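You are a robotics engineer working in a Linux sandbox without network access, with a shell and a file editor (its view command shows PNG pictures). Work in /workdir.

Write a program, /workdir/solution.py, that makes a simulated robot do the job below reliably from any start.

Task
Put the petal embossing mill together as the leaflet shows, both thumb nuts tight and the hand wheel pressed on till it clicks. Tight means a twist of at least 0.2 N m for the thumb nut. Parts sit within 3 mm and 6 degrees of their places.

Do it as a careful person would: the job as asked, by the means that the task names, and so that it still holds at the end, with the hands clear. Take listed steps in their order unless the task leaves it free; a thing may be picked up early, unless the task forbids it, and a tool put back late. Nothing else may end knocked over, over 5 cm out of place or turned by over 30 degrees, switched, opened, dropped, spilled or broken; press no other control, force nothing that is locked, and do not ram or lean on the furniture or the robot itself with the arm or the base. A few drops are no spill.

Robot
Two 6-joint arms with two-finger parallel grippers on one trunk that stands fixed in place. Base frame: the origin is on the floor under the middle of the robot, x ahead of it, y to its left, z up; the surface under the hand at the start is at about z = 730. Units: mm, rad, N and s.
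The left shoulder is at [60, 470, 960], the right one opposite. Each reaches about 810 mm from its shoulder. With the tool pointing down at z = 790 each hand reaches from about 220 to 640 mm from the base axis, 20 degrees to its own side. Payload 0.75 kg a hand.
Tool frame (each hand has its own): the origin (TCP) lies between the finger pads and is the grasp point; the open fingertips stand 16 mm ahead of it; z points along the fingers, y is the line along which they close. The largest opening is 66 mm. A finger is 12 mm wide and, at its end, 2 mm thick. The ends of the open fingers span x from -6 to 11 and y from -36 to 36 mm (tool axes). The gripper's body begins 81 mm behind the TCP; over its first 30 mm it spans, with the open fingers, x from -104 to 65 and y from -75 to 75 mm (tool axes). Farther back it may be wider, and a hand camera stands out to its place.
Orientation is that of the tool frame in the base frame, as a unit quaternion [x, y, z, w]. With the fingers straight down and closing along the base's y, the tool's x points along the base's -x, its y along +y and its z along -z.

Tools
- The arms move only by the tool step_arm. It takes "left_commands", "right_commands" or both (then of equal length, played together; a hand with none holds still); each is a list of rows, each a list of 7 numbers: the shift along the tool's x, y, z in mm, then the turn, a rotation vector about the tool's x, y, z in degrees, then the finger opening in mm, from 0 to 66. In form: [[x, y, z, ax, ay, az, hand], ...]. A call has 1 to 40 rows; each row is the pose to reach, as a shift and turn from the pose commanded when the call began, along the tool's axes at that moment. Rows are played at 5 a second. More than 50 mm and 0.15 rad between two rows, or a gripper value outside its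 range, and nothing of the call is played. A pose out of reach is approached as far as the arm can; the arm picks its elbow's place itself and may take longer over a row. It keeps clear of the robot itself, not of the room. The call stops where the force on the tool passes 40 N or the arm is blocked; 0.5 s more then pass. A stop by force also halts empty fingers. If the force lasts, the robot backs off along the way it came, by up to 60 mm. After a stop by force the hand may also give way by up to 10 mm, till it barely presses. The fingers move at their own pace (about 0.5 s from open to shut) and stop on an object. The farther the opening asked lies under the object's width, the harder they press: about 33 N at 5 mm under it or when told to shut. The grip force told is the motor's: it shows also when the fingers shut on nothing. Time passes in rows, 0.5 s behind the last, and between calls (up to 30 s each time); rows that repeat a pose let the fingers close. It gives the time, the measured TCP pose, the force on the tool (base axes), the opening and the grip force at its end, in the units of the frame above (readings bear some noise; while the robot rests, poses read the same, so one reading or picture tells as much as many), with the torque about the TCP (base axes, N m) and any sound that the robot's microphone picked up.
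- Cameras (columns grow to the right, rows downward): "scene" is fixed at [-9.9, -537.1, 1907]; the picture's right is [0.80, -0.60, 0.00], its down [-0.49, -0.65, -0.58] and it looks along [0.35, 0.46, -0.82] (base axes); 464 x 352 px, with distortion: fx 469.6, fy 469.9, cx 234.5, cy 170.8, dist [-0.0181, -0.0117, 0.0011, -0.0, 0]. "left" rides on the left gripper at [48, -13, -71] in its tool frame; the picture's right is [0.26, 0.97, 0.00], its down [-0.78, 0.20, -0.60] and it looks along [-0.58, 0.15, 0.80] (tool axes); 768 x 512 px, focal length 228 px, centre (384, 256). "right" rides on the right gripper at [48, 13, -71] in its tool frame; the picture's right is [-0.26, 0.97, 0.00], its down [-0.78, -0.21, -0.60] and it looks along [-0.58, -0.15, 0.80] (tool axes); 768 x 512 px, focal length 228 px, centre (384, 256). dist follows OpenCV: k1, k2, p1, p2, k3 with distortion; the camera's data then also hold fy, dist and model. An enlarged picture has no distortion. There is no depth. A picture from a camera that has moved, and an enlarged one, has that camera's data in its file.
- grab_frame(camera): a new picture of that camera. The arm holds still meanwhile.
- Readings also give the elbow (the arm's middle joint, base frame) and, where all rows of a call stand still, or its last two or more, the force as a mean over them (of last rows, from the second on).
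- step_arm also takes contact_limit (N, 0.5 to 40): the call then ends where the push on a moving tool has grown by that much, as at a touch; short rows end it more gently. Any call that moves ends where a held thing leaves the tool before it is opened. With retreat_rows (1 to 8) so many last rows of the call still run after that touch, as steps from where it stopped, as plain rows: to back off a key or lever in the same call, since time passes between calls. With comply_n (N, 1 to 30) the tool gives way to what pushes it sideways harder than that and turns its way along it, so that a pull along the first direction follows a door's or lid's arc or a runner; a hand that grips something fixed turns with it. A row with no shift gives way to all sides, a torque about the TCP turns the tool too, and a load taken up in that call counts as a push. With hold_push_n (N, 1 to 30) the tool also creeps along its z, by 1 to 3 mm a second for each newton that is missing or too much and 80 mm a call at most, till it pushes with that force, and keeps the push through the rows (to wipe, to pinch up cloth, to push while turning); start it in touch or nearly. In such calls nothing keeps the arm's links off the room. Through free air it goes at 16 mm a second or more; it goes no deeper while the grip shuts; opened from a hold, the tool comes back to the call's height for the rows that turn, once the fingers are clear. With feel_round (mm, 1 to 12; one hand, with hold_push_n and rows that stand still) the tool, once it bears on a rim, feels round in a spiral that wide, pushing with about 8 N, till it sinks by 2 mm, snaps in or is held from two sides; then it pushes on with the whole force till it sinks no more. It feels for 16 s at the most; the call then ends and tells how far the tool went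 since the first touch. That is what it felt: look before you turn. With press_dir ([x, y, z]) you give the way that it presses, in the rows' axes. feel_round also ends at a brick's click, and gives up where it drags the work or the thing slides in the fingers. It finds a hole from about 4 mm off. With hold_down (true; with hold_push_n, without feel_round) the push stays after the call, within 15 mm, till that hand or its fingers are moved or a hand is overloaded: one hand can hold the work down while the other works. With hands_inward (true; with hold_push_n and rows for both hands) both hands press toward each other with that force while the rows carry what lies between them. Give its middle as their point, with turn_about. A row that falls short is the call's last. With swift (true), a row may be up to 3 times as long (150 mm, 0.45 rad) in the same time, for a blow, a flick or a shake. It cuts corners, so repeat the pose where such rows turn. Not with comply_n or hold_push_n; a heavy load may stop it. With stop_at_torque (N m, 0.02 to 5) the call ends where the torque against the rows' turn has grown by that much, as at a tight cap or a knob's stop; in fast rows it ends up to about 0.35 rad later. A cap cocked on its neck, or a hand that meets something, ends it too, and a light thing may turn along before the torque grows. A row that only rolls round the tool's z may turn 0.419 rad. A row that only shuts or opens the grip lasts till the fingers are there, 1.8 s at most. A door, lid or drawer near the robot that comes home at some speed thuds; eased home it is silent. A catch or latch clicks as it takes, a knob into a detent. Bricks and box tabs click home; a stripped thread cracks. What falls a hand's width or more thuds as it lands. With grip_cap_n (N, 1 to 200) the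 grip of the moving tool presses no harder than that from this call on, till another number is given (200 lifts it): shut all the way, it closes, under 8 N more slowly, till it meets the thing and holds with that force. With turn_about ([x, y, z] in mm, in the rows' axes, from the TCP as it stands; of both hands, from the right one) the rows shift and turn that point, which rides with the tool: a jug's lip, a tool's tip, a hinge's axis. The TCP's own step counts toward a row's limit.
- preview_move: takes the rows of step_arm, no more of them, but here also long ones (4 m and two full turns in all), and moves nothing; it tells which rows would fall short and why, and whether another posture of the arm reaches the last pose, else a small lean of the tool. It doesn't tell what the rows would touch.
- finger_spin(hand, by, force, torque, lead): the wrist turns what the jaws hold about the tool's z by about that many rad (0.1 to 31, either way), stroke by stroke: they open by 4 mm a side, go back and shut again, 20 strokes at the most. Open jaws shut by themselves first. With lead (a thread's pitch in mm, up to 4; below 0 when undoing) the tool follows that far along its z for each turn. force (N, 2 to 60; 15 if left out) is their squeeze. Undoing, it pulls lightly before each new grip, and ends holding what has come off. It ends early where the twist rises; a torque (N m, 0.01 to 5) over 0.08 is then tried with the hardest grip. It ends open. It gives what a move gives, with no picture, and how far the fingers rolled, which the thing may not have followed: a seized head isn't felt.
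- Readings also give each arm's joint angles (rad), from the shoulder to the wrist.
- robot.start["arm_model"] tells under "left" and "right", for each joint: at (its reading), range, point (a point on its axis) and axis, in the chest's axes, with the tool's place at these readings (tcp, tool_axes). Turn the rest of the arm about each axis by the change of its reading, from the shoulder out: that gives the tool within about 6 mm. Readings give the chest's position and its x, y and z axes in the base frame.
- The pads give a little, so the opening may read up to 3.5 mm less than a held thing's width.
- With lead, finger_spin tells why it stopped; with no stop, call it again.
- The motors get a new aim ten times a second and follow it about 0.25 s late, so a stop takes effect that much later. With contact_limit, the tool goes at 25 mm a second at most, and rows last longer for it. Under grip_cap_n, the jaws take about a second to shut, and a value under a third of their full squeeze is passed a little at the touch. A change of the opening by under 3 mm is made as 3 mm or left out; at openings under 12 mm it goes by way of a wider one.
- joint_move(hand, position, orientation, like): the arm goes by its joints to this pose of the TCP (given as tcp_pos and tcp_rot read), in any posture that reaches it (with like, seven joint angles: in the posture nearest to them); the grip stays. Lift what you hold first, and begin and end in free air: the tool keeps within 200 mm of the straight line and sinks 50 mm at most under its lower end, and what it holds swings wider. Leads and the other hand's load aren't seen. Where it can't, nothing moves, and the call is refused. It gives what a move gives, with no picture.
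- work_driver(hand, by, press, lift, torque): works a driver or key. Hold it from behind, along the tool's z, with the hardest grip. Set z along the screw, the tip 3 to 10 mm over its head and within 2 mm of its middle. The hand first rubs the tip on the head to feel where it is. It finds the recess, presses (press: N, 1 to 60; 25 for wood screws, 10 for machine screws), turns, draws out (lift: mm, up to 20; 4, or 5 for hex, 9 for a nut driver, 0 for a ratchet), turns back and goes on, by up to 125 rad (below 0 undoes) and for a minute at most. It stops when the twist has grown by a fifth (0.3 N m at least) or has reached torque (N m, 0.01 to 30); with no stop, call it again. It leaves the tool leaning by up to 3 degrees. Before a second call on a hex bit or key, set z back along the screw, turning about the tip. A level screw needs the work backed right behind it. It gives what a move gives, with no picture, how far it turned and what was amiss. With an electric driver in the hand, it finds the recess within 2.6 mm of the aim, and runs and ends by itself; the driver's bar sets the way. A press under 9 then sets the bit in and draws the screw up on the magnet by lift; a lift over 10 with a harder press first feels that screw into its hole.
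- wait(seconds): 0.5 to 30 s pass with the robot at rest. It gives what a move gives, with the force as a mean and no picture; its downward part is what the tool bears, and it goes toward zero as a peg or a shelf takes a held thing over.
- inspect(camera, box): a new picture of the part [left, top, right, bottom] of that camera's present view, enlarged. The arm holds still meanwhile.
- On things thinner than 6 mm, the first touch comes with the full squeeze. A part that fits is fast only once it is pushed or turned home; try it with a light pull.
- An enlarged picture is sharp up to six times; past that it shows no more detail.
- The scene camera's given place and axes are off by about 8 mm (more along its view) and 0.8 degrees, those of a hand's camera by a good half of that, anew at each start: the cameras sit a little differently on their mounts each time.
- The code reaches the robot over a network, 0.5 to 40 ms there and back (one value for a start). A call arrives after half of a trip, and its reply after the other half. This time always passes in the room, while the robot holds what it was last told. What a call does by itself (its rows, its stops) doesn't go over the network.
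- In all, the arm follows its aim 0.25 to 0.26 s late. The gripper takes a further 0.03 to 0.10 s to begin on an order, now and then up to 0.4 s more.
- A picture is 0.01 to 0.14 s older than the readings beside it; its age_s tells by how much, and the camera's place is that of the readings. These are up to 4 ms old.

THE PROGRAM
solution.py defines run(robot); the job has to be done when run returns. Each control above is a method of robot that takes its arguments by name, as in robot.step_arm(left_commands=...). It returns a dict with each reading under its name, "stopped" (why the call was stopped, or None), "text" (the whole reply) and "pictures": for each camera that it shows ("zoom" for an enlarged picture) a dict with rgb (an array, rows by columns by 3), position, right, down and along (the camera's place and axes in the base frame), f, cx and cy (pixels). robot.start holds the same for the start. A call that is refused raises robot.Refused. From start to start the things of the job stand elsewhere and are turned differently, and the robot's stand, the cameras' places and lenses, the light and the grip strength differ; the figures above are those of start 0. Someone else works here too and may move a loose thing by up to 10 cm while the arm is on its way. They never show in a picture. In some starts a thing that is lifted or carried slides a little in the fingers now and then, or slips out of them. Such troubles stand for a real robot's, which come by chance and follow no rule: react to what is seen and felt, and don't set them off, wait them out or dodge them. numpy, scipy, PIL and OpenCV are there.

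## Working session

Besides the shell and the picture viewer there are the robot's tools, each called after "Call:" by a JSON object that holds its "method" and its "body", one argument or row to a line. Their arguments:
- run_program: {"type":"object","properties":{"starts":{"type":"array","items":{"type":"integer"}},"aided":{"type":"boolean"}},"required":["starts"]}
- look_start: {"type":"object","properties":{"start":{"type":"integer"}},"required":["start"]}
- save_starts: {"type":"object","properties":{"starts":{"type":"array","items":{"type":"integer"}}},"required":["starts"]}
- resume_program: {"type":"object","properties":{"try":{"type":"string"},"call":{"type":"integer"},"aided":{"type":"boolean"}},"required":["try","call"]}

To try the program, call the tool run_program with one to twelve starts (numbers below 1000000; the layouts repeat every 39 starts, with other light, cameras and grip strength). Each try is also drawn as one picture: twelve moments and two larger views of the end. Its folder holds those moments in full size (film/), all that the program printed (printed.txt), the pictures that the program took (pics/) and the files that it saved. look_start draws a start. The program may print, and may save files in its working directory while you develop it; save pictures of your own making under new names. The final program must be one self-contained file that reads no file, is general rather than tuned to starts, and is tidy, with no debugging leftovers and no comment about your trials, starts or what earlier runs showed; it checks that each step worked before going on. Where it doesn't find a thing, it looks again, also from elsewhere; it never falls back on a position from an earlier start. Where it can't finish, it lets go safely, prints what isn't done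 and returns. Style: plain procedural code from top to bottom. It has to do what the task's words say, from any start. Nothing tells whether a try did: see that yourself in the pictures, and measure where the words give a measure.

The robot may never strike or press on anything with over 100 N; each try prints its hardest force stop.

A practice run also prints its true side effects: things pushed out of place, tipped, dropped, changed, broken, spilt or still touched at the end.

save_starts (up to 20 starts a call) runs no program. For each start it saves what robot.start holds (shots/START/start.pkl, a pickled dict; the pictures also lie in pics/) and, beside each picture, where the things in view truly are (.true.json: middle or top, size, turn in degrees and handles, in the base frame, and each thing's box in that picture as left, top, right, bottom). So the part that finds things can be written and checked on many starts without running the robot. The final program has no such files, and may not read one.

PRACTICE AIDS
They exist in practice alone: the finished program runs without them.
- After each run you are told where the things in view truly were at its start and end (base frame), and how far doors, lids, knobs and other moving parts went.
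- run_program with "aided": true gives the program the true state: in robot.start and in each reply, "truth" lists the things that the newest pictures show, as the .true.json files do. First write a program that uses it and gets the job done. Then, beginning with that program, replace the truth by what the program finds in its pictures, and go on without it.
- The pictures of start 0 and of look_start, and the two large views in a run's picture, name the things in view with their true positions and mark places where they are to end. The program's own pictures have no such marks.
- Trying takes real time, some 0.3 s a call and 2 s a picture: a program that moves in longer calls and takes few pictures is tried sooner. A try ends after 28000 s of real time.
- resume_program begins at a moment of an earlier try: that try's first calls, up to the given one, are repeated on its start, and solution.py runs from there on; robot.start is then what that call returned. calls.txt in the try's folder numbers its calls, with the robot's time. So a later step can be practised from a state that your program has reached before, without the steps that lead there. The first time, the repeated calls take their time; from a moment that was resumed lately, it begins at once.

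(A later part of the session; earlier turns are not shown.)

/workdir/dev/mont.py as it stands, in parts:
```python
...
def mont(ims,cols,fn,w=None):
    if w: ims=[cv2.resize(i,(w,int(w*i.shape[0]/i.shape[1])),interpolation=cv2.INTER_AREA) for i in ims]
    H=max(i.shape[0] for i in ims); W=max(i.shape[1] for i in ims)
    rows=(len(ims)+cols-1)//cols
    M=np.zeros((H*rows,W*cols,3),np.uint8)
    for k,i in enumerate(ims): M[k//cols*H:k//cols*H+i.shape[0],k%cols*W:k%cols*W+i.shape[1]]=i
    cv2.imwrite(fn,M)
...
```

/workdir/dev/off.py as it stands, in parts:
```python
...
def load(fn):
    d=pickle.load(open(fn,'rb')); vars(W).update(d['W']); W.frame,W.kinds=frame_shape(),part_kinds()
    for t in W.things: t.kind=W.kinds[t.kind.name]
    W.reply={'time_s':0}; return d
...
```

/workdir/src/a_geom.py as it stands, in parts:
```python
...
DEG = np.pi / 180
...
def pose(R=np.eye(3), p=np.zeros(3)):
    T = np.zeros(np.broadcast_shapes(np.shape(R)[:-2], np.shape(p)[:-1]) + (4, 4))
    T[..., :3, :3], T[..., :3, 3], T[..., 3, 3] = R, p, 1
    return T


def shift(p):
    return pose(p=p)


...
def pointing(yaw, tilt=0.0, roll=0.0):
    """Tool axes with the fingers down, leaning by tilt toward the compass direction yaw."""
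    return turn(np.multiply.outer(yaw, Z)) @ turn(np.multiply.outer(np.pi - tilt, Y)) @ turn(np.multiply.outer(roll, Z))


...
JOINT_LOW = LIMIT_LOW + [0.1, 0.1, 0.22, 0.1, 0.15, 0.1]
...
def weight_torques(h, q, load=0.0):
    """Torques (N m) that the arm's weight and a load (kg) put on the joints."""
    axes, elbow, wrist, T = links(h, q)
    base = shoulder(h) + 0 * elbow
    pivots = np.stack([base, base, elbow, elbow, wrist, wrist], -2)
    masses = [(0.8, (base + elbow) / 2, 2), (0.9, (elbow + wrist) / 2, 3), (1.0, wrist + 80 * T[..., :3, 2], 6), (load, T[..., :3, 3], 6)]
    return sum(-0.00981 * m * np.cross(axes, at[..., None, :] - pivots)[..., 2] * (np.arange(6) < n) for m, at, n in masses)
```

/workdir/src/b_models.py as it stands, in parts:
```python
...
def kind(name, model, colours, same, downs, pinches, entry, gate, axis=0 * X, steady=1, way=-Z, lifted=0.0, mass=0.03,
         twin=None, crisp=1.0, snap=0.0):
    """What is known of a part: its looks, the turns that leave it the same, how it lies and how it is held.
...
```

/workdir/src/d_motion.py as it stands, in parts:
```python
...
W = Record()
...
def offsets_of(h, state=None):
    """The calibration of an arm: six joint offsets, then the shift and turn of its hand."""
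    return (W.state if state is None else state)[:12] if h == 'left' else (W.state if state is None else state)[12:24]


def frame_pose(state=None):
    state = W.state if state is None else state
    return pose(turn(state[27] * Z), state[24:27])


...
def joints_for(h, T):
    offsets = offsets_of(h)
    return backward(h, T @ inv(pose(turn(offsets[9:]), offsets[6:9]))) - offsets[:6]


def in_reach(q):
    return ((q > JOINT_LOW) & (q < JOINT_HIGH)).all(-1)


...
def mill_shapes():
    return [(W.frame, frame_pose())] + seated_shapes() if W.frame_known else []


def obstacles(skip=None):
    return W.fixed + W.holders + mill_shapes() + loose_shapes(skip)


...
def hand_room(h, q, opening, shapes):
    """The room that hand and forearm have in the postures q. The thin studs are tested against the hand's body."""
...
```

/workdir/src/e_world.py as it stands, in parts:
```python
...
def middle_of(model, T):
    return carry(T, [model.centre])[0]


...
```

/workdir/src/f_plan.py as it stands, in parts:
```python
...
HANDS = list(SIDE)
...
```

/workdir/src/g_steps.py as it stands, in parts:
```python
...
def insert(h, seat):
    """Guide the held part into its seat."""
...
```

```bash
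cd /workdir; cat src/c_vision.py
```

```text
# ---------------------------------------------------------------- fitting shapes to pictures

def view(picture, camera):
    smooth = cv2.GaussianBlur(np.sqrt(picture['rgb'].astype(np.float32) + 8) * 16, (0, 0), 0.8)
    return Record(rgb=picture['rgb'], smooth=smooth, size=np.array(smooth.shape[1::-1]), f=picture['f'],
                  c=np.array([picture['cx'], picture['cy']]) - 0.5, camera=camera, eye=camera[:3, 3], maps={})


def project(V, points):
    x = (points - V.eye) @ V.camera[:3, :3]
    return V.f * x[:, :2] / np.maximum(x[:, 2:], 1) + V.c, x


def on_plane(V, pixels, z):
    """Where the rays through pixels meet a level plane."""
    rays = np.c_[(np.reshape(pixels, (-1, 2)) - V.c) / V.f, np.ones(np.size(pixels) // 2)] @ V.camera[:3, :3].T
    return V.eye + rays * (z - V.eye[2]) / np.minimum(rays[:, 2:], -1e-3)


def hidden(model, T, eye, points, grow):
    """Which points a shape hides from the eye."""
    eye, points = carry(inv(T), [eye])[0], carry(inv(T), points)
    rays = unit(points - eye)
    near = np.flatnonzero(np.linalg.norm(np.cross(rays, model.centre - eye), axis=1) < model.radius + 3)
    normals, offsets = model.planes[:, :3], model.planes[:, 3] - grow
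    a, b = points[near] @ normals.T + offsets, normals @ eye + offsets
    t = a / (a - b + 1e-9)
    enter = np.maximum.reduceat(np.where(a > 0, np.where(b > 0, 2, t), 0), model.first, axis=1)
    leave = np.minimum.reduceat(np.where((b > 0) & (a <= 0), t, 1), model.first, axis=1)
    result = np.zeros(len(points), bool)
    result[near] = (enter < leave).any(1)
    return result


def visible(V, model, T, others, most=1200):
    """The edge samples of a shape that should show in a view. others lists the (shape, pose) that may hide them."""
    to_eye = carry(inv(T), [V.eye])[0] - model.at
    a, b = (to_eye * model.n1).sum(1), (to_eye * model.n2).sum(1)
    points = carry(T, model.at)
    pixels, x = project(V, points)
    i = np.flatnonzero(np.where(model.shallow, a * b < 0, np.maximum(a, b) > 0) & (x[:, 2] > 15)
                       & (pixels > 3).all(1) & (pixels < V.size - 4).all(1))
    i = i[::len(i) // most + 1]
    for other, U, grow in [(model, T, -0.05)] + [(m, U, 0.7) for m, U in others]:
        i = i[~hidden(other, U, V.eye, points[i], grow)]
    return i


def traces(V, model, T, i):
    """Edge samples in space and in the picture, with their normals and lengths there."""
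    points = carry(T, model.at[i])
    pixels, x = project(V, points)
    along = project(V, points + 0.1 * model.tangent[i] @ T[:3, :3].T)[0] - pixels
    length = np.linalg.norm(along, axis=1) + 1e-9
    return points, x, pixels, along[:, ::-1] * [-1, 1] / length[:, None], 10 * length * model.length[i]


def edges_across(V, pixels, normals, reach):
    """Offsets and strengths of the picture's edges along each normal."""
    s = np.arange(-reach - 1, reach + 2)
    grids = [(pixels + k * normals[:, ::-1] * [1, -1])[:, None] + s[:, None] * normals[:, None] for k in (-1.5, 0, 1.5)]
    profile = sum(cv2.remap(V.smooth, g.astype(np.float32), None, cv2.INTER_LINEAR, borderMode=cv2.BORDER_REPLICATE) for g in grids) / 3
    slope = np.linalg.norm(profile[:, 2:] - profile[:, :-2], axis=2) / 2
    before, here, after = slope[:, :-2], slope[:, 1:-1], slope[:, 2:]
    peak = (here >= before) & (here > after)
    where = s[2:-2] + np.where(peak, 0.5 * (before - after) / np.minimum(before - 2 * here + after, -1e-6), 0)
    return where, peak * here ** 2 / (here ** 2 + 16) * np.clip(here - 1, 0, 1)


def belief(T, shifts, turns, axes=np.eye(3)):
    """A pose with its uncertainty: mm and degrees along the given axes."""
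    weights = [axes * np.broadcast_to(sd, 3) ** -2.0 @ axes.T for sd in (np.array(shifts, float), np.array(turns) * DEG)]
    return Record(T=T, weight=np.block([[weights[0], np.zeros((3, 3))], [np.zeros((3, 3)), weights[1]]]))


def refine(views, model, T, prior, others, widths=(6, 4, 2.5, 1.5, 1.2)):
    """Pull a shape's edges onto those of the pictures. The score is the share of edges found;
    the evidence also grows with their number.
    """
    for width in widths:
        centre, rows = carry(T, [model.centre])[0], []
        for V in views:
            i = visible(V, model, T, others)
            if len(i) > 5:
                points, x, pixels, n, length = traces(V, model, T, i)
                g = (V.f / x[:, 2:] * np.c_[n, -(n * x[:, :2]).sum(1) / x[:, 2]]) @ V.camera[:3, :3].T
                rows.append((np.c_[g, np.cross(points - centre, g)], length, *edges_across(V, pixels, n, int(3 * width + 2))))
        if not rows:
            return Record(T=T, score=0.0, evidence=0.0, weight=prior.weight)
        J, length, where, strength = map(np.concatenate, zip(*rows))
        drift, d = gap(prior.T @ shift(model.centre), T @ shift(model.centre)), np.zeros(6)
        for _ in range(6):
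            match = strength * np.exp(-(where - (J @ d)[:, None]) ** 2 / (2 * width ** 2))
            total = match.sum(1)
            k = np.minimum(length, 8) / 8 * total / (total + 0.15) * 0.3 / width ** 2
            weight = J.T @ (k[:, None] * J) + prior.weight
            d = np.linalg.solve(weight, J.T @ (k * (match * where).sum(1) / (total + 1e-9)) - prior.weight @ drift)
        T = nudge(T, d, centre)
    return Record(T=T, score=match.max(1) @ length / length.sum(), evidence=(match.max(1) - 0.4) @ length, weight=weight)


def edge_maps(V, scale):
    """Edge strength for twelve directions, in a reduced picture."""
    if scale not in V.maps:
        small = cv2.resize(V.smooth, None, fx=1 / scale, fy=1 / scale, interpolation=cv2.INTER_AREA)
        gx, gy = cv2.Sobel(small, -1, 1, 0) / 8, cv2.Sobel(small, -1, 0, 1) / 8
        xx, yy, xy = (gx * gx).sum(2), (gy * gy).sum(2), (gx * gy).sum(2)
        angle, strength = np.arctan2(2 * xy, xx - yy), (xx + yy) / (xx + yy + 25)
        maps = [strength * np.maximum(np.cos(angle - k * np.pi / 6), 0) ** 2 for k in range(12)]
        V.maps[scale] = np.array([np.pad(cv2.GaussianBlur(m, (0, 0), 0.9), 1) for m in maps], np.float32)
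    return V.maps[scale]


def sweep(V, model, poses, reach, others, keep=3):
    """Slide each pose over the picture by up to reach mm; gives the poses that match best."""
    found, scale = [], None
    for T in poses:
        i = visible(V, model, T, others, 350)
        if len(i) < 12:
            continue
        points, x, pixels, n, length = traces(V, model, T, i)
        middle = x.mean(0)
        scale = scale or int(np.clip(round(max(reach, 6) * V.f / middle[2] / 11), 1, 8))
        maps, steps = edge_maps(V, scale), min(int(reach * V.f / middle[2] / scale) + 1, 20)
        s = np.arange(-steps, steps + 1)
        j = np.searchsorted(np.cumsum(length), np.linspace(0, length.sum(), 150, endpoint=False))
        direction = np.round(np.arctan2(n[j, 1], n[j, 0]) * 12 / np.pi).astype(int) % 12
        u, v = np.round((pixels[j] + 0.5) / scale + 0.5).astype(int).T[:, :, None, None]
        votes = maps[direction[:, None, None], np.clip(v + s[:, None], 0, maps.shape[1] - 1),
                     np.clip(u + s, 0, maps.shape[2] - 1)].mean(0)
        for row, column in np.argwhere((votes == cv2.dilate(votes, np.ones((5, 5)))) & (votes > 0.88 * votes.max()))[:3]:
            ray = unit(middle / middle[2] + np.array([s[column], s[row], 0]) * scale / V.f)
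            found.append((votes[row, column], shift(V.camera[:3, :3] @ (ray * np.linalg.norm(middle) - middle)) @ T))
    return [T for _, T in sorted(found, key=lambda f: -f[0])[:keep]]


def silhouette(V, shapes, grow=0):
    mask = np.zeros(V.size[::-1], np.uint8)
    for model, T in shapes:
        for P in model.pieces:
            pixels, x = project(V, carry(T, P))
            if (x[:, 2] > 1).sum() > 2 and x[:, 2].min() > -25:
                cv2.fillConvexPoly(mask, cv2.convexHull(np.clip(pixels, -9000, 9000).round().astype(np.int32)), 1)
    return (cv2.dilate(mask, np.ones((2 * grow + 1,) * 2)) if grow else mask) > 0


def chroma(rgb):
    light = np.log(cv2.GaussianBlur(rgb.astype(np.float32), (0, 0), 0.8) + 6)
    return np.dstack([light[..., 0] - light[..., 1], light[..., 2] - light[..., 1], light.max(2)])


def board_tint(rgb, otherwise):
    tint = chroma(rgb)[::3, ::3]
    purple = (tint[..., 1] > 0.08) & (np.abs(tint[..., 0] - 0.15) < 0.25) & (tint[..., 2] > 4)
    return np.median(tint[purple], 0) if purple.mean() > 0.03 else otherwise


def colours(V):
    """Masks of the colours that matter, judged against the purple of the board."""
    if 'colours' not in V.maps:
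        red, blue, light = np.moveaxis(chroma(V.rgb) - board_tint(V.rgb, V.tint), 2, 0)
        grey = (red + 0.2 * blue < -0.075) & (red > -0.3) & (blue < -0.16) & (blue > -0.55)
        gold = (red < 0.45) & ((blue < -1.02) | ((blue < -0.7) & (red < 0)))
        n, glare = cv2.connectedComponents(cv2.dilate((V.rgb.min(2) > 225).astype(np.uint8), np.ones((5, 5))))
        gold |= (glare > 0) & (np.bincount(glare[gold], minlength=n) > 2 * np.sqrt(np.bincount(glare.ravel(), minlength=n)))[glare]
        V.maps['colours'] = dict(
            teal=red < -0.35, red=(red > 0.45) & (blue > -0.9), gold=gold, pale=grey & (light > -0.45),
            dark=(light < -0.5) & (np.abs(red + 0.05) < 0.2) & (blue > -0.5) & (grey | (light < -0.8)),
            wood=(blue < -0.42) & (red > 0.03) & (red < 0.45) & ~gold, board=(blue > -0.13) & (np.abs(red) < 0.15) & (light > -0.8))
    return V.maps['colours']


def coverage(V, model, T, names, others):
    """How much of a shape's outline has its colours, how much of a rim round it has them too, and how much is in view."""
    whole = silhouette(V, [(model, T)])
    depth = np.linalg.norm(carry(T, [model.centre])[0] - V.eye)
    probes = carry(T, model.centre + 0.9 * (model.skin[::len(model.skin) // 40 + 1] - model.centre))
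    clear = ~silhouette(V, [(m, U) for m, U in others if hidden(m, U, V.eye, probes, 0).any()], 2)
    mask = np.any([colours(V)[n] for n in names], 0)
    rim = cv2.dilate(whole.astype(np.uint8), np.ones((2 * int(3 * V.f / depth) + 3,) * 2)).astype(bool) & ~whole & clear
    inside = whole & clear
    return mask[inside].sum() / (inside.sum() + 1), mask[rim].sum() / (rim.sum() + 1), inside.sum() / (whole.sum() + 1)
```

```bash
cd /workdir; python - <<'E'
import json,glob
f=sorted(glob.glob('/workdir/shots/0/pics/*scene.true.json'))[0]
for t in json.load(open(f))['things']: print(t)
E
grep -h " seat hand wheel" runs/029_start*/log.txt; grep -n "seat 0" runs/029_start0/log.txt | tail -3; grep -n "aim" runs/029_start0/log.txt | tail -6
```

```text
{'name': 'rubber roller', 'centre': [440.0, 310.0, 763.0], 'size': [33.0, 33.0, 165.0], 'yaw': 104.0, 'tilt': 90, 'foot_top_z': [746.0, 779.0], 'box': [170, 111, 201, 145]}
{'name': 'brass vein roller', 'centre': [440.0, -260.0, 763.0], 'size': [33.0, 33.0, 146.0], 'yaw': -170.0, 'tilt': 90, 'foot_top_z': [746.0, 779.0], 'box': [288, 241, 328, 285]}
{'name': 'bearing block', 'centre': [331.0, 202.0, 739.0], 'size': [19.0, 28.0, 33.0], 'yaw': -74.0, 'tilt': 90, 'foot_top_z': [730.0, 749.0], 'box': [171, 165, 181, 177]}
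{'name': 'pressure block', 'centre': [541.0, 391.0, 747.0], 'size': [19.0, 28.0, 16.0], 'yaw': -86.0, 'tilt': 0, 'foot_top_z': [739.0, 755.0], 'box': [192, 97, 203, 107]}
{'name': 'bearing block', 'centre': [381.0, -34.0, 755.0], 'size': [19.0, 28.0, 33.0], 'yaw': 42.0, 'tilt': 0, 'foot_top_z': [739.0, 772.0]}
{'name': 'pressure block', 'centre': [642.0, -72.0, 747.0], 'size': [19.0, 28.0, 16.0], 'yaw': 106.0, 'tilt': 0, 'foot_top_z': [739.0, 755.0], 'box': [309, 172, 320, 185]}
{'name': 'bridge plate', 'centre': [620.0, 300.0, 753.0], 'size': [152.0, 56.0, 8.0], 'yaw': -90.0, 'tilt': 0, 'foot_top_z': [749.0, 757.0], 'box': [212, 88, 248, 123]}
{'name': 'feed table', 'centre': [394.0, 43.0, 761.0], 'size': [58.0, 50.0, 44.0], 'yaw': -158.0, 'tilt': 0, 'foot_top_z': [739.0, 783.0], 'box': [211, 187, 218, 198]}
{'name': 'thumb nut', 'centre': [521.0, 307.0, 746.0], 'size': [27.0, 27.0, 15.0], 'yaw': 137.0, 'tilt': 0, 'foot_top_z': [739.0, 754.0], 'box': [203, 115, 210, 123]}
{'name': 'thumb nut', 'centre': [371.0, -276.0, 746.0], 'size': [27.0, 27.0, 15.0], 'yaw': -31.0, 'tilt': 0, 'foot_top_z': [739.0, 754.0], 'box': [285, 279, 296, 290]}
{'name': 'hand wheel', 'centre': [600.0, -306.0, 773.0], 'size': [55.0, 55.0, 32.0], 'yaw': 90.0, 'tilt': 92, 'foot_top_z': [745.0, 801.0], 'box': [357, 233, 376, 251]}
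{'name': 'mill frame', 'centre': [546.0, 30.0, 806.0], 'size': [152.0, 128.0, 135.0], 'yaw': -90.0, 'tilt': 0, 'foot_top_z': [739.0, 874.0], 'box': [245, 128, 300, 201]}
{'name': 'purple craft board', 'centre': [530.0, 30.0, 751.0], 'size': [820.0, 340.0, 43.0], 'yaw': -90.0, 'tilt': 0, 'foot_top_z': [730.0, 773.0], 'box': [143, 75, 406, 321]}
[1439.0  3364]  seat hand wheel 0.91 [-0.84 -1.51  0.89] [ 0.11 -0.    0.08]
[1156.7  2803]  seat hand wheel 0.86 [ 0.01 -1.45  0.84] [ 0.05 -0.    0.64]
[1054.1  2496]  seat hand wheel 0.83 [ 0.51 -0.32  0.41] [0.12 0.   0.57]
[1290.7  3025]  seat hand wheel 0.81 [ 0.19 -0.03  0.36] [ 0.07 -0.    0.25]
[1285.2  3039]  seat hand wheel 0.93 [-0.02 -0.35  0.49] [0.13 0.   0.32]
[1106.3  2614]  seat hand wheel 0.87 [-0.85 -1.44  1.91] [-0.22  0.    0.23]
[1180.9  2833]  seat hand wheel 0.89 [ 0.02 -1.15  1.71] [-0.26  0.02  0.47]
[1448.8  3434]  seat hand wheel 0.89 [-0.2  -1.12  1.  ] [0.04 0.   0.34]
[1178.3  2998]  seat hand wheel 0.86 [ 0.21 -0.04  0.6 ] [-0.11 -0.    0.25]
[1106.4  2493]  seat hand wheel 0.87 [ 0.24 -1.41  0.57] [ 0.09 -0.    0.57]
[1128.4  2654]  seat hand wheel 0.92 [ 0.21 -1.31  1.08] [0.   0.   0.33]
989:[1394.2  3264]   show 258 v245 seat 0.92
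1056:[1439.0  3364]   show 272 v256 seat 0.91
1109:[1479.2  3448]   show 286 v267 seat 0.77
1014:[1411.3  3292]   show 264 v250 aim
1022:[1416.1  3302]   show 267 v252 aim
1043:[1429.4  3338]   show 270 v254 aim
1081:[1462.2  3403]   show 278 v261 aim
1089:[1465.8  3413]   show 281 v263 aim
1104:[1475.5  3439]   show 284 v265 aim
```

```bash
cd /workdir; python - <<'E'
import sys; sys.path.insert(0,'dev')
from mont import mont
import cv2
ims=[cv2.imread(f'runs/029_start0/show_{n:03d}.jpg') for n in (264,267,270,272)]
mont(ims,2,'/tmp/m.jpg',768)
E
```

```text
(no output)
```

View /tmp/m.jpg

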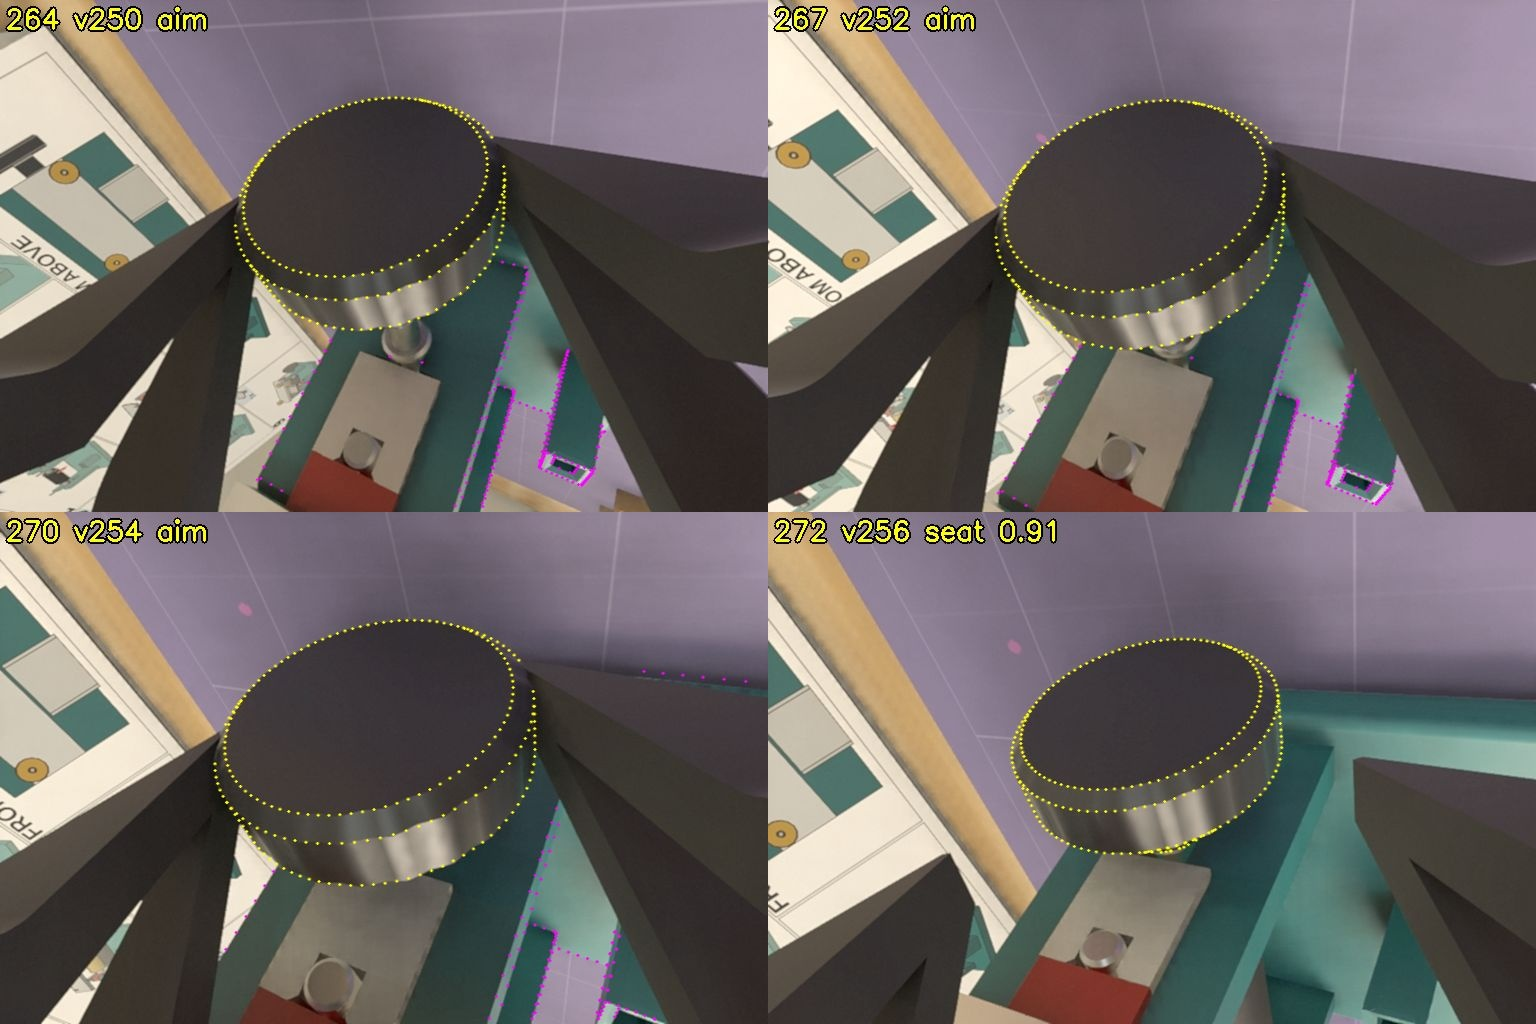

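```bash
cd /workdir; grep -n -B2 -A1 "seat thumb nut" runs/029_start11/log.txt | grep "seat\|TROUBLE" | cut -c1-150; echo; tail -32 runs/029_start4/log.txt | grep -v "arrive\|advance" | cut -c1-220; echo; awk '/===== 10/,0' runs/029_start10/log.txt | grep -v "arrive\|advance\|  frame \|frame seen" | cut -c1-170 | head -60
```

```text
598-[ 646.1  1332]   show 157 v150 seat 0.95
599:[ 646.1  1332]  seat thumb nut 0.95 [-0.8   0.19  1.33] [-0.05  0.11 -0.  ]
680-[ 897.5  2064]   show 178 v171 seat 0.63
681:[ 897.5  2064]  seat thumb nut 0.63 [ 2.88 -2.19  4.32] [  5.72 -16.27  -0.  ]
682-[ 897.5  2064] TROUBLE the thumb nut does not come tight
699-[ 920.3  2120]   show 183 v176 seat 0.94
700:[ 920.3  2120]  seat thumb nut 0.94 [ 2.55 -1.27  1.42] [0.05 0.07 0.  ]
701-[ 920.3  2120] TROUBLE the thumb nut does not come tight
718-[ 943.2  2176]   show 188 v181 seat 0.92
719:[ 943.2  2176]  seat thumb nut 0.92 [ 0.02 -0.23  1.48] [0.07 0.1  0.  ]
765-[ 971.3  2250]   show 202 v192 seat 0.95
766:[ 971.3  2250]  seat thumb nut 0.95 [-0.37  0.28  1.16] [0.13 0.05 0.  ]
867-[1246.0  2923]   show 228 v218 seat 0.98
868:[1246.0  2923]  seat thumb nut 0.98 [-0.78 -0.06  0.3 ] [ 0.01 -0.   -0.  ]

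[  84.5   156] found bridge plate [469.15 449.46 753.7 ] up [0. 0. 1.] yaw 179.99
[  97.7   175]   show 22 v31 again 1.04 0.32
[  97.7   176]    settle [259] [np.float64(0.97)]
[ 112.2   196]   show 23 v33 rubber  0.31 0.25
[ 112.2   198]   show 24 v34 rubber  0.41 0.30
[ 123.6   213]   show 25 v36 rubber  0.79 0.79
[ 123.6   214]    settle [495, 420] [np.float64(0.75), np.float64(0.7)]
[ 123.6   214] found rubber roller [289.37 460.77 764.4 ] up [-0.09  0.02  1.  ] yaw 0.34
[ 125.3   215] CHECKPOINT 0 time 125.30
[ 125.3   216] hemmed in pressure block [194.81 170.71 740.09]
[ 125.3   217] direct pressure block None seat [0.15  inf]
[ 125.3   223] pick plan left 8.76 rough True width 32.00 tool z [-0.38 -0.02 -0.93] x [ 0.92  0.05 -0.38] q [ 0.95  0.52  2.08  0.45  0.82 -2.47]
[ 138.8   240]   show 26 v37 again 0.68 0.68
[ 138.8   240]    settle [469, 231] [np.float64(0.66), np.float64(0.54)]
[ 138.8   240]  seen again [ 0.19 -2.16  0.03] [-0.32  0.23  0.38]
[ 140.7   244]   show 27 v38 again 0.67 0.67
[ 140.7   244]    settle [823, 439] [np.float64(0.62), np.float64(0.53)]
[ 140.7   244]  seen again [0.08 0.09 0.12] [ 0.01  0.   -0.02]
[ 145.2   251]  gripped 15.30 of 32.00 32.20
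[ 146.9   256]   show 28 v39 grip 0.77
[ 146.9   256]  grip 0.77 False [ 0.99 -0.06 -5.99] [-1.38 -3.64 -1.08] opening 15.30
[ 146.9   257] TROUBLE there is no place to lay the pressure block down
[ 149.2   261] ===== 0 rubber roller
[ 149.2   261] TROUBLE there is no place to lay the pressure block down
[ 150.9   265] TROUBLE there is no place to lay the pressure block down
[ 152.5   269] TROUBLE there is no place to lay the pressure block down
[ 154.1   272] TROUBLE there is no place to lay the pressure block down
[ 155.7   275] TROUBLE there is no place to lay the pressure block down
[ 155.7   275] GAVE UP there is no place to lay the pressure block down

[1055.5  2497] ===== 10 feed table
[1055.5  2499] direct feed table ('right', np.float64(1.1434186912289102)) seat [0.18 0.26]
[1055.5  2499] pick plan right 1.14 rough False width 58.00 tool z [ 0.14  0.35 -0.92] x [0.36 0.85 0.38] q [0.69 0.63 1.67 0.39 0.52 2.37]
[1068.2  2518]   show 208 v191 again 0.12 0.04
[1069.5  2523] TROUBLE the feed table is not where it was
[1104.2  2579]   show 209 v198 feed ta 0.86 0.77
[1168.9  2679]   show 210 v205 feed ta 0.74 0.60
[1176.8  2692]   show 211 v207 feed ta 0.92 0.92
[1176.8  2692]    settle [466] [np.float64(0.89)]
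[1176.8  2692] found feed table [432.1  -81.88 756.6 ] up [-0.81 -0.01  0.58] yaw -174.97
[1176.8  2693] direct feed table None seat [0.18 0.26]
[1176.8  2694] pick plan right 1.34 rough True width 4.00 tool z [ 0.81  0.09 -0.58] x [0.58 0.05 0.81] q [ 1.04  0.67  1.92 -1.7   0.71 -0.69]
[1184.9  2704]   show 212 v208 again 0.76 0.76
[1184.9  2704]    settle [278] [np.float64(0.64)]
[1184.9  2704]  seen again [ 0.99  1.86 -2.81] [ 0.9  -0.5   1.09]
[1186.7  2708]   show 213 v209 again 0.75 0.63
[1186.7  2708]    settle [307] [np.float64(0.69)]
[1186.7  2708]  seen again [-3.54  0.56  6.18] [ 3.46 -1.05  3.91]
[1192.6  2716]  gripped 2.20 of 4.00 28.50
[1194.3  2724]   show 214 v210 grip 0.35
[1194.3  2724]  grip 0.35 False [-1.67  1.68 -8.26] [  1.07 -21.88   1.93] opening 3.30
[1194.3  2726] relay plan 3.77 [241.93 -90.53 739.35] up [-0.  0.  1.]
[1205.3  2751]   show 215 v212 grip 0.60
[1205.3  2751]  grip 0.60 False [10.08  4.95 11.96] [-3.99 36.59 -1.43] opening 1.90
[1215.9  2770] direct feed table ('right', np.float64(0.5161478124600801)) seat [0.18 0.26]
[1215.9  2770] pick plan right 0.52 rough False width 58.00 tool z [-0.22  0.14 -0.96] x [-0.84  0.47  0.26] q [0.97 0.52 1.81 0.37 0.85 1.26]
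[1219.2  2775]   show 216 v213 again 0.21 0.05
[1220.5  2781]   show 217 v215 feed ta 0.60 0.47
[1220.5  2781] TROUBLE the feed table is not where it was
[1281.6  2861]   show 218 v223 feed ta 0.78 0.78
[1281.6  2861]    settle [696] [np.float64(0.8)]
[1281.6  2861] found feed table [ 253.67 -105.4   754.59] up [-0.82 -0.01  0.57] yaw -28.65
[1281.6  2862] direct feed table ('right', np.float64(0.6300065529015912)) seat [0.18 0.26]
[1281.6  2862] pick plan right 0.63 rough False width 58.00 tool z [-0.48  0.25 -0.84] x [-0.74  0.4   0.54] q [0.77 0.66 1.75 0.66 1.02 0.85]
[1294.3  2878]   show 219 v224 again 0.77 0.77
[1294.3  2878]    settle [618] [np.float64(0.74)]
[1294.3  2878]  seen again [1.75 0.4  0.06] [ 0.08 -1.88 -0.97]
[1296.0  2881]   show 220 v225 again 0.73 0.53
[1296.0  2882]    settle [1061] [np.float64(0.69)]
[1296.0  2882]  seen again [ 0.19 -0.04  0.08] [ 0.   -0.06  0.04]
[1300.4  2888]  gripped 57.40 of 58.00 29.20
[1302.1  2893]   show 221 v226 grip 0.63
[1302.1  2893]  grip 0.63 True [ 0.31 -0.34 -0.03] [ 0.58 -0.55  0.04] opening 57.40
[1302.1  2893] bring 0.25 tool z [ 0.37  0.02 -0.93] x [-0.93 -0.01 -0.37] q [ 1.15  0.83  1.1  -0.37  1.07  1.3 ]
[1305.5  2901]   show 222 v228 frame 0.63
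[1305.5  2901]   show 223 v227 grip 0.70
[1305.5  2901]  grip 0.70 True [ 0.06  0.13 -0.37] [-0.26  0.08 -0.07] opening 57.40
[1305.5  2901]   show 224 v227 aim
[1307.4  2908]   show 225 v230 frame 0.60
[1307.4  2908]   show 226 v229 grip 0.70
[1307.4  2908]  grip 0.70 True [ 0.01 -0.11  0.2 ] [0.39 0.07 0.12] opening 57.40
[1307.4  2908]   show 227 v229 aim
[1315.5  2930]   show 228 v232 frame 0.65
[1315.5  2930]   show 229 v231 grip 0.73
[1315.5  2930]  grip 0.73 True [ 0.05 -0.04  0.1 ] [0.14 0.28 0.08] opening 57.40
[1315.5  2930]   show 230 v231 aim
[1315.5  2930]  pushed feed table of 24 left -0.71
[1320.0  2943]   show 231 v234 frame 0.68
[1320.0  2944]   show 232 v233 seat 0.75
[1320.0  2944]  seat feed table 0.75 [ 0.28  0.35 -1.02] [ 0.04 -0.41  0.61]
```

```bash
cd /workdir; awk '/===== 5/,0' runs/029_start3/log.txt | grep -v "arrive\|advance\|  frame \|frame seen" | cut -c1-170 | head -30; grep "found" runs/029_start3/log.txt | cut -c1-140| head -14; cat dev/t_l14.py | head -40; cat dev/t_plan.py | head -60
```

```text
[ 350.0   714] ===== 5 pressure block
[ 350.0   715] direct pressure block None seat [2.   1.51]
[ 350.0   715] TROUBLE there is no way to take the pressure block
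[ 364.8   737]   show 95 v95 pressur 0.90 0.90
[ 364.8   738]    settle [496, 245] [np.float64(0.88), np.float64(0.57)]
[ 364.8   738] found pressure block [619.2   -8.95 746.74] up [-0.   -0.01  1.  ] yaw -158.54
[ 364.8   738] direct pressure block None seat [2.   1.51]
[ 364.8   739] TROUBLE there is no way to take the pressure block
[ 367.6   746]   show 96 v97 pressur 0.90 0.90
[ 367.6   747]    settle [495, 243] [np.float64(0.87), np.float64(0.57)]
[ 367.6   747] found pressure block [619.26  -8.85 746.93] up [-0.   -0.01  1.  ] yaw -158.53
[ 367.6   747] direct pressure block None seat [2.   1.51]
[ 367.6   748] TROUBLE there is no way to take the pressure block
[ 370.5   755]   show 97 v99 pressur 0.90 0.90
[ 370.5   755]    settle [493, 244] [np.float64(0.87), np.float64(0.57)]
[ 370.5   755] found pressure block [618.98  -8.94 746.92] up [0.   0.01 1.  ] yaw 21.47
[ 370.5   756] direct pressure block None seat [2.   1.51]
[ 370.5   756] TROUBLE there is no way to take the pressure block
[ 373.4   764]   show 98 v101 pressur 0.89 0.89
[ 373.4   764]    settle [486, 233] [np.float64(0.86), np.float64(0.56)]
[ 373.4   764] found pressure block [619.2   -9.09 746.72] up [-0.   -0.01  1.  ] yaw -158.51
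[ 373.4   765] direct pressure block None seat [2.   1.51]
[ 373.4   765] TROUBLE there is no way to take the pressure block
[ 373.4   765] GAVE UP there is no way to take the pressure block
[  49.9    84] found thumb nut [465.41 142.66 747.54] up [0. 0. 1.] yaw 90.00
[  49.9    86] found pressure block [621.98 -83.99 746.18] up [0.   0.01 1.  ] yaw 8.44
[  53.6    93] found bridge plate [571.47 297.32 753.25] up [ 0.03 -0.01  1.  ] yaw -0.55
[  53.6   101] found pressure block [439.05 402.37 746.74] up [ 0. -0.  1.] yaw -103.99
[  53.6   101] found bearing block [293.98  34.55 750.4 ] up [ 0.28 -0.2   0.94] yaw 36.51
[  68.6   126] found brass roller [ 388.59 -262.11  765.2 ] up [-0.09  0.    1.  ] yaw 179.60
[  68.6   128] found feed table [ 475.92 -257.78  758.87] up [ 0. -0.  1.] yaw -81.22
[  68.6   130] found thumb nut [ 483.7  -166.54  750.24] up [-0.  0.  1.] yaw 0.00
[  90.5   165] found rubber roller [392.1  309.97 764.16] up [-0.09  0.    1.  ] yaw -0.37
[ 108.0   192] found hand wheel [ 548.27 -309.22  777.01] up [-0.07  0.05  1.  ] yaw -0.34
[ 108.0   195] found bearing block [ 536.98 -370.98  755.9 ] up [0. 0. 1.] yaw 71.09
[ 116.2   212] found pressure block [619.33  -8.47 747.28] up [ 0. -0.  1.] yaw 21.34
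[ 293.6   599] found pressure block [619.18  -9.07 746.92] up [0.   0.01 1.  ] yaw 21.43
[ 364.8   738] found pressure block [619.2   -8.95 746.74] up [-0.   -0.01  1.  ] yaw -158.54
from t_plan import *
S.log=lambda *a,**k:None
print([(k.name,len(k.grasps),np.isinf(k.costs).sum()) for k in W.kinds.values()])
for n,name,x in ((14,'feed table',600),(18,'feed table',600),(5,'pressure block',540)):
    setup(n,None); t0=time.time()
    th=[t for t in W.things if t.kind.name==name and t.T[0,3]>x][0]
    c=rough_pick(th); print(n,time.time()-t0)
    if c: print(c.h,c.cost,c.width,c.final,c.T[:3,2],(inv(th.T)@c.T@shift(PAD))[:3,3],(inv(c.grip)@shift(PAD))[:3,3],gap(c.T@c.grip,th.T)[3:]/DEG)
import sys,re; sys.path.insert(0,'/workdir/dev')
from off import *
d=load('/workdir/runs/026_start4/state_0.pkl')
B0=W.board.copy(); fixed0,leaf0,hold0=W.fixed,W.leaflet,W.holders
rel=[(t.kind,inv(B0)@t.T) for t in W.things if t.kind.lifted]
NAMES={'brass vein roller':'brass roller'}
def setup(n,rng):
    J=json.load(open(f'/workdir/shots/{n}/pics/000_scene.true.json'))['things']
    b=[t for t in J if t['name']=='purple craft board'][0]['centre']
    B=shift([b[0],b[1],739.]); M=B@inv(B0); W.board=B
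    W.state=np.r_[np.zeros(24),b[0]+30,b[1],739,0]
    W.fixed=[fixed0[0]]+[(m,M@T) for m,T in fixed0[1:]]; W.leaflet=[(m,M@T) for m,T in leaf0]; W.holders=[(m,M@T) for m,T in hold0]
    W.things=[Record(kind=k,T=B@T,seat=None) for k,T in rel]
    for t in J:
        k=W.kinds.get(t['name'])
        if k is None or k.lifted: continue
        h=t['foot_top_z'][1]-t['foot_top_z'][0]
        r=k.rests[0] if t['tilt']<60 else min(k.rests[1:],key=lambda R:abs(np.ptp(carry(R,k.model.corners)[:,2])-h))
        T=shift([*t['centre'][:2],max(730,t['foot_top_z'][0])])@spin((t['yaw']+90)*DEG*Z)@r
        W.things.append(Record(kind=k,T=T,seat=None,tilt=t['tilt']))
    for h,a in W.arms.items(): a.held=None; a.q=home(h)
if __name__=='__main__':
  S.log=lambda *a,**k:None
  for n in map(int,sys.argv[1:]):
    setup(n,None); out=[]; t0=time.time()
    for k,(name,place) in enumerate(SEATS):
        for thing in [t for t in W.things if t.kind.name==name and not t.kind.lifted]:
            if hemmed_in(thing,k):
                try:
                    c=plan_pick(thing,shift(place)); arm=W.arms[c.h]
                    arm.held,arm.grip,arm.width=thing,c.grip if c.rough else inv(c.T)@thing.T,c.final
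                    r=plan_relay(c.h,shift(place)); thing.T=shift(-3*Z)@r.T@arm.grip; arm.held=None
                    out.append(f'OUT {name[:4]} {c.h[0]}{c.cost:.1f} {c.rough} to {thing.T[:2,3].round()}')
                except Trouble as t: out.append(f'OUT FAIL {t}')
    for name,place in SEATS:
        if not any(t.kind.name==name and t.seat is None for t in W.things): out.append(name+' none'); W.things.append(Record(kind=W.kinds[name],T=None,seat=shift(place))); continue
        S.missing=lambda n:0
        seat=shift(place); thing=choose(name,seat); at=middle_of(thing.kind.model,thing.T)[:2].round(); steps=[]
        try:
            for _ in range(4):
                c=plan_pick(thing,seat); arm=W.arms[c.h]
                arm.held,arm.grip,arm.width=thing,inv(c.T)@thing.T,c.width
                if c.rough: arm.grip,arm.width=c.grip,c.final
                f=seat_options(thing.kind,seat,present_grasp(c.h),[c.h])
                steps.append(f'{c.h[0]}{c.cost:.1f}'+'ROUGH'*c.rough)
                if len(f.cost) and not c.rough:
                    i=np.argmin(f.cost); steps.append(f'>{f.cost[i]:.1f}/{np.arccos(-f.T[i,2,2])/DEG:.0f}d'); arm.held=None; break
                r=plan_relay(c.h,seat); thing.T=shift(-3*Z)@r.T@arm.grip; arm.held=None
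            else: steps.append('LOOP')
        except Trouble as t:
            steps.append(f'FAIL {t} at {at} tilt {getattr(thing,"tilt",0)}')
            for a in W.arms.values(): a.held=None
        thing.seat=seat if name!='thumb nut' else shift((BRIDGE_TOP-THREAD_TOP)*Z)@seat
        out.append(name[:4]+':'+','.join(steps))
    print(n,W.state[24:26],f'{time.time()-t0:.0f}s',' | '.join(out),flush=True)
```

```bash
cd /workdir; cat > dev/t_l3.py <<'E'
from off import *
S.log=lambda *a,**k:None
d=load('/workdir/runs/029_start3/state_5.pkl')
th=[t for t in W.things if t.kind.name=='pressure block' and t.seat is None][0]
print(th.T[:3,3], frame_pose()[:3,3], [ (t.kind.name,t.T[:3,3].round()) for t in W.things if t.seat is None])
print(offsets_of('left')[:6]/DEG, offsets_of('right')[:6]/DEG)
yaw,tilt,roll=[g.ravel() for g in np.meshgrid(np.arange(-90,91,7.5)*DEG,np.arange(0,75,3)*DEG,np.arange(24)*15*DEG)]
R=pointing(yaw,tilt,roll)
for nm,tip,op in (('top',middle_of(th.kind.model,th.T)+[0,0,8],0),('behind',middle_of(th.kind.model,th.T)+[22,0,-2],0),('side-',middle_of(th.kind.model,th.T)+[0,20,-2],0),('side+',middle_of(th.kind.model,th.T)+[0,-20,-2],0),('grasp',middle_of(th.kind.model,th.T)+[3,0,-1],40)):
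    T=pose(R,tip)@shift([-4,0,-14.3])
    for h in HANDS:
        q=joints_for(h,T); ok=in_reach(q); load_=weight_torques(h,q,0.03)[:,1]
        i=np.flatnonzero(ok)
        if not len(i): print(nm,h,'no reach'); continue
        room=hand_room(h,q[i],op,obstacles(th))
        good=i[room>0]
        print(nm,h,'reach',len(i),'clear',len(good),'load ok',(load_[good]<12.6).sum(),'best room',room.max())
        if len(good):
            j=good[np.argsort(load_[good])[:3]]
            for k in j: print('    yaw',yaw[k]/DEG,'tilt',tilt[k]/DEG,'roll',roll[k]/DEG,'load',load_[k],'q',q[k])
E
cd dev; python t_l3.py
```

```text
[619.16  -8.98 738.93] [508.72  26.56 739.01] [('thumb nut', array([465., 143., 740.])), ('bridge plate', array([572., 297., 749.])), ('feed table', array([ 476., -258.,  737.])), ('thumb nut', array([ 483., -165.,  741.])), ('hand wheel', array([ 548., -294.,  778.])), ('pressure block', array([619.,  -9., 739.]))]
[ 0.94  0.15 -0.13 -1.4  -0.89  5.18] [ 0.17  0.08 -0.05 -1.69  0.71 -0.59]
top left reach 358 clear 0 load ok 0 best room -13.081111558674852
top right reach 902 clear 0 load ok 0 best room -3.9818205208863215
behind left no reach
behind right no reach
side- left reach 727 clear 0 load ok 0 best room -11.105344898524663
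side- right no reach
side+ left no reach
side+ right reach 1290 clear 0 load ok 0 best room -1.5594594868574632
grasp left no reach
grasp right reach 423 clear 0 load ok 0 best room -7.9629912062705275
```

```bash
cd /workdir; grep -n "hemmed\|TROUBLE\|CHECKPOINT 0" runs/029_start3/log.txt | head; cat > dev/t_l3.py <<'E'
from off import *
S.log=lambda *a,**k:None
d=load('/workdir/runs/029_start3/state_5.pkl')
th=[t for t in W.things if t.kind.name=='pressure block' and t.seat is None][0]
yaw,tilt,roll=[g.ravel() for g in np.meshgrid(np.arange(-90,91,5)*DEG,np.arange(20,75,2)*DEG,np.arange(36)*10*DEG)]
R=pointing(yaw,tilt,roll)
for low in (0.52,0.40):
  S.JOINT_LOW[2]=low
  for nm,tip,op in (('top',middle_of(th.kind.model,th.T)+[-5,-5,8],0),('side+',middle_of(th.kind.model,th.T)+[0,-20,2],0),('grasp',middle_of(th.kind.model,th.T)+[0,0,2],40)):
    T=pose(R,tip)@shift([-4,0,-14.3])
    for h in ['right']:
        q=joints_for(h,T); ok=in_reach(q); load_=weight_torques(h,q,0.03)[:,1]
        i=np.flatnonzero(ok)
        if not len(i): print(nm,h,'no reach'); continue
        for sn,sh in (('all',obstacles(th)),('floor',W.fixed),('frame',W.fixed+mill_shapes()[:1]),('mill',W.fixed+mill_shapes())):
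            room=hand_room(h,q[i],op,sh); k=i[np.argmax(room)]
            print(low,nm,sn,'reach',len(i),'clear',(room>0).sum(),'best room %.1f'%room.max(),'yaw',round(yaw[k]/DEG),'tilt',round(tilt[k]/DEG),'roll',round(roll[k]/DEG),'load %.1f'%load_[k],'q',q[k])
E
cd dev; python t_l3.py
```

```text
57:[ 110.6   197] CHECKPOINT 0 time 110.60
58:[ 110.6   197] hemmed in pressure block [621.99 -83.94 738.18]
65:[ 116.2   212] TROUBLE the pressure block is not where it was
66:[ 116.2   212] hemmed in pressure block [619.34  -8.47 739.28]
68:[ 116.2   213] TROUBLE there is no way to take the pressure block
347:[ 350.0   715] TROUBLE there is no way to take the pressure block
352:[ 364.8   739] TROUBLE there is no way to take the pressure block
357:[ 367.6   748] TROUBLE there is no way to take the pressure block
362:[ 370.5   756] TROUBLE there is no way to take the pressure block
367:[ 373.4   765] TROUBLE there is no way to take the pressure block
0.52 top all reach 4599 clear 0 best room -0.0 yaw 65 tilt 54 roll 250 load 11.3 q [0.56 1.17 0.9  1.2  0.49 2.89]
0.52 top floor reach 4599 clear 1880 best room 14.4 yaw 60 tilt 48 roll 90 load 11.4 q [0.58 1.17 0.82 0.79 0.48 0.56]
0.52 top frame reach 4599 clear 5 best room 1.3 yaw 65 tilt 52 roll 340 load 11.4 q [ 0.56  1.18  0.84  1.05  0.51 -1.66]
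0.52 top mill reach 4599 clear 0 best room -0.0 yaw 65 tilt 54 roll 250 load 11.3 q [0.56 1.17 0.9  1.2  0.49 2.89]
0.52 side+ all reach 4932 clear 5 best room 2.7 yaw 65 tilt 50 roll 350 load 11.3 q [ 0.54  1.18  0.84  0.98  0.53 -1.44]
0.52 side+ floor reach 4932 clear 1813 best room 8.4 yaw 60 tilt 48 roll 90 load 11.3 q [0.56 1.16 0.86 0.85 0.48 0.48]
0.52 side+ frame reach 4932 clear 25 best room 4.5 yaw 60 tilt 44 roll 330 load 11.4 q [ 0.57  1.17  0.79  0.67  0.54 -1.42]
0.52 side+ mill reach 4932 clear 8 best room 4.1 yaw 65 tilt 50 roll 240 load 11.3 q [0.54 1.17 0.87 1.02 0.53 2.87]
0.52 grasp all reach 2366 clear 0 best room -4.6 yaw 60 tilt 52 roll 240 load 11.3 q [0.58 1.18 0.86 1.05 0.42 2.93]
0.52 grasp floor reach 2366 clear 133 best room 5.6 yaw 35 tilt 44 roll 0 load 11.5 q [ 0.71  1.18  0.77 -0.15  0.42  0.25]
0.52 grasp frame reach 2366 clear 0 best room -4.5 yaw 60 tilt 52 roll 240 load 11.3 q [0.58 1.18 0.86 1.05 0.42 2.93]
0.52 grasp mill reach 2366 clear 0 best room -4.6 yaw 60 tilt 52 roll 240 load 11.3 q [0.58 1.18 0.86 1.05 0.42 2.93]
0.4 top all reach 4599 clear 0 best room -0.0 yaw 65 tilt 54 roll 250 load 11.3 q [0.56 1.17 0.9  1.2  0.49 2.89]
0.4 top floor reach 4599 clear 1880 best room 14.4 yaw 60 tilt 48 roll 90 load 11.4 q [0.58 1.17 0.82 0.79 0.48 0.56]
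0.4 top frame reach 4599 clear 5 best room 1.3 yaw 65 tilt 52 roll 340 load 11.4 q [ 0.56  1.18  0.84  1.05  0.51 -1.66]
0.4 top mill reach 4599 clear 0 best room -0.0 yaw 65 tilt 54 roll 250 load 11.3 q [0.56 1.17 0.9  1.2  0.49 2.89]
0.4 side+ all reach 4932 clear 5 best room 2.7 yaw 65 tilt 50 roll 350 load 11.3 q [ 0.54  1.18  0.84  0.98  0.53 -1.44]
0.4 side+ floor reach 4932 clear 1813 best room 8.4 yaw 60 tilt 48 roll 90 load 11.3 q [0.56 1.16 0.86 0.85 0.48 0.48]
0.4 side+ frame reach 4932 clear 25 best room 4.5 yaw 60 tilt 44 roll 330 load 11.4 q [ 0.57  1.17  0.79  0.67  0.54 -1.42]
0.4 side+ mill reach 4932 clear 8 best room 4.1 yaw 65 tilt 50 roll 240 load 11.3 q [0.54 1.17 0.87 1.02 0.53 2.87]
0.4 grasp all reach 2366 clear 0 best room -4.6 yaw 60 tilt 52 roll 240 load 11.3 q [0.58 1.18 0.86 1.05 0.42 2.93]
0.4 grasp floor reach 2366 clear 133 best room 5.6 yaw 35 tilt 44 roll 0 load 11.5 q [ 0.71  1.18  0.77 -0.15  0.42  0.25]
0.4 grasp frame reach 2366 clear 0 best room -4.5 yaw 60 tilt 52 roll 240 load 11.3 q [0.58 1.18 0.86 1.05 0.42 2.93]
0.4 grasp mill reach 2366 clear 0 best room -4.6 yaw 60 tilt 52 roll 240 load 11.3 q [0.58 1.18 0.86 1.05 0.42 2.93]
```

```bash
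cd /workdir; for r in runs/02[6-9]_start*; do echo "$r: $(grep -h "not where it was\|lies differently\|gone \|slipped\|missed\|no way" $r/log.txt | cut -c1-70 | sed -e 's/TROUBLE the//' -e 's/ *[0-9]*\]/]/' | head -6 | tr '\n' ';')"; done; ls runs/029_start3 | grep -v show | head -20; tail -20 runs/029_start3/printed.txt | cut -c1-300
```

```text
runs/026_start0: 
runs/026_start1: 
runs/026_start12: 
runs/026_start18: 
runs/026_start4: [ 304.8] re is no way to take the pressure block;[ 304.8] re is no way to take the pressure block;[ 304.8] re is no way to take the pressure block;[ 304.8] re is no way to take the pressure block;[ 304.8] GAVE UP there is no way to take the pressure block;
runs/026_start9: 
runs/027_start1: 
runs/028_start18: 
runs/029_start0: 
runs/029_start1: 
runs/029_start10: [1069.5]  feed table is not where it was;[1220.5]  feed table is not where it was;
runs/029_start11: [ 373.2]  brass roller is not where it was;
runs/029_start14: 
runs/029_start16: [ 472.1]  thumb nut is not where it was;
runs/029_start18: [ 222.6]  bearing block is not where it was;[ 603.5] gone feed table 0.15;[ 603.5]  thumb nut is not where it was;
runs/029_start19: 
runs/029_start2: [  94.6] gone thumb nut 0.18;[1051.0] re is no way to take the hand wheel;
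runs/029_start3: [ 116.2]  pressure block is not where it was;[ 116.2] re is no way to take the pressure block;[ 350.0] re is no way to take the pressure block;[ 364.8] re is no way to take the pressure block;[ 367.6] re is no way to take the pressure block;[ 370.5] re is no way to take the pressure block;
runs/029_start4: 
runs/029_start5: 
calls.txt
drives.pkl
film
film.png
log.txt
pics
printed.txt
solution.py
state.pkl
state_0.pkl
state_1.pkl
state_2.pkl
state_3.pkl
state_4.pkl
state_5.pkl
GAVE UP there is no way to take the pressure blockgrep: runs/028_start18/log.txt: No such file or directory
```

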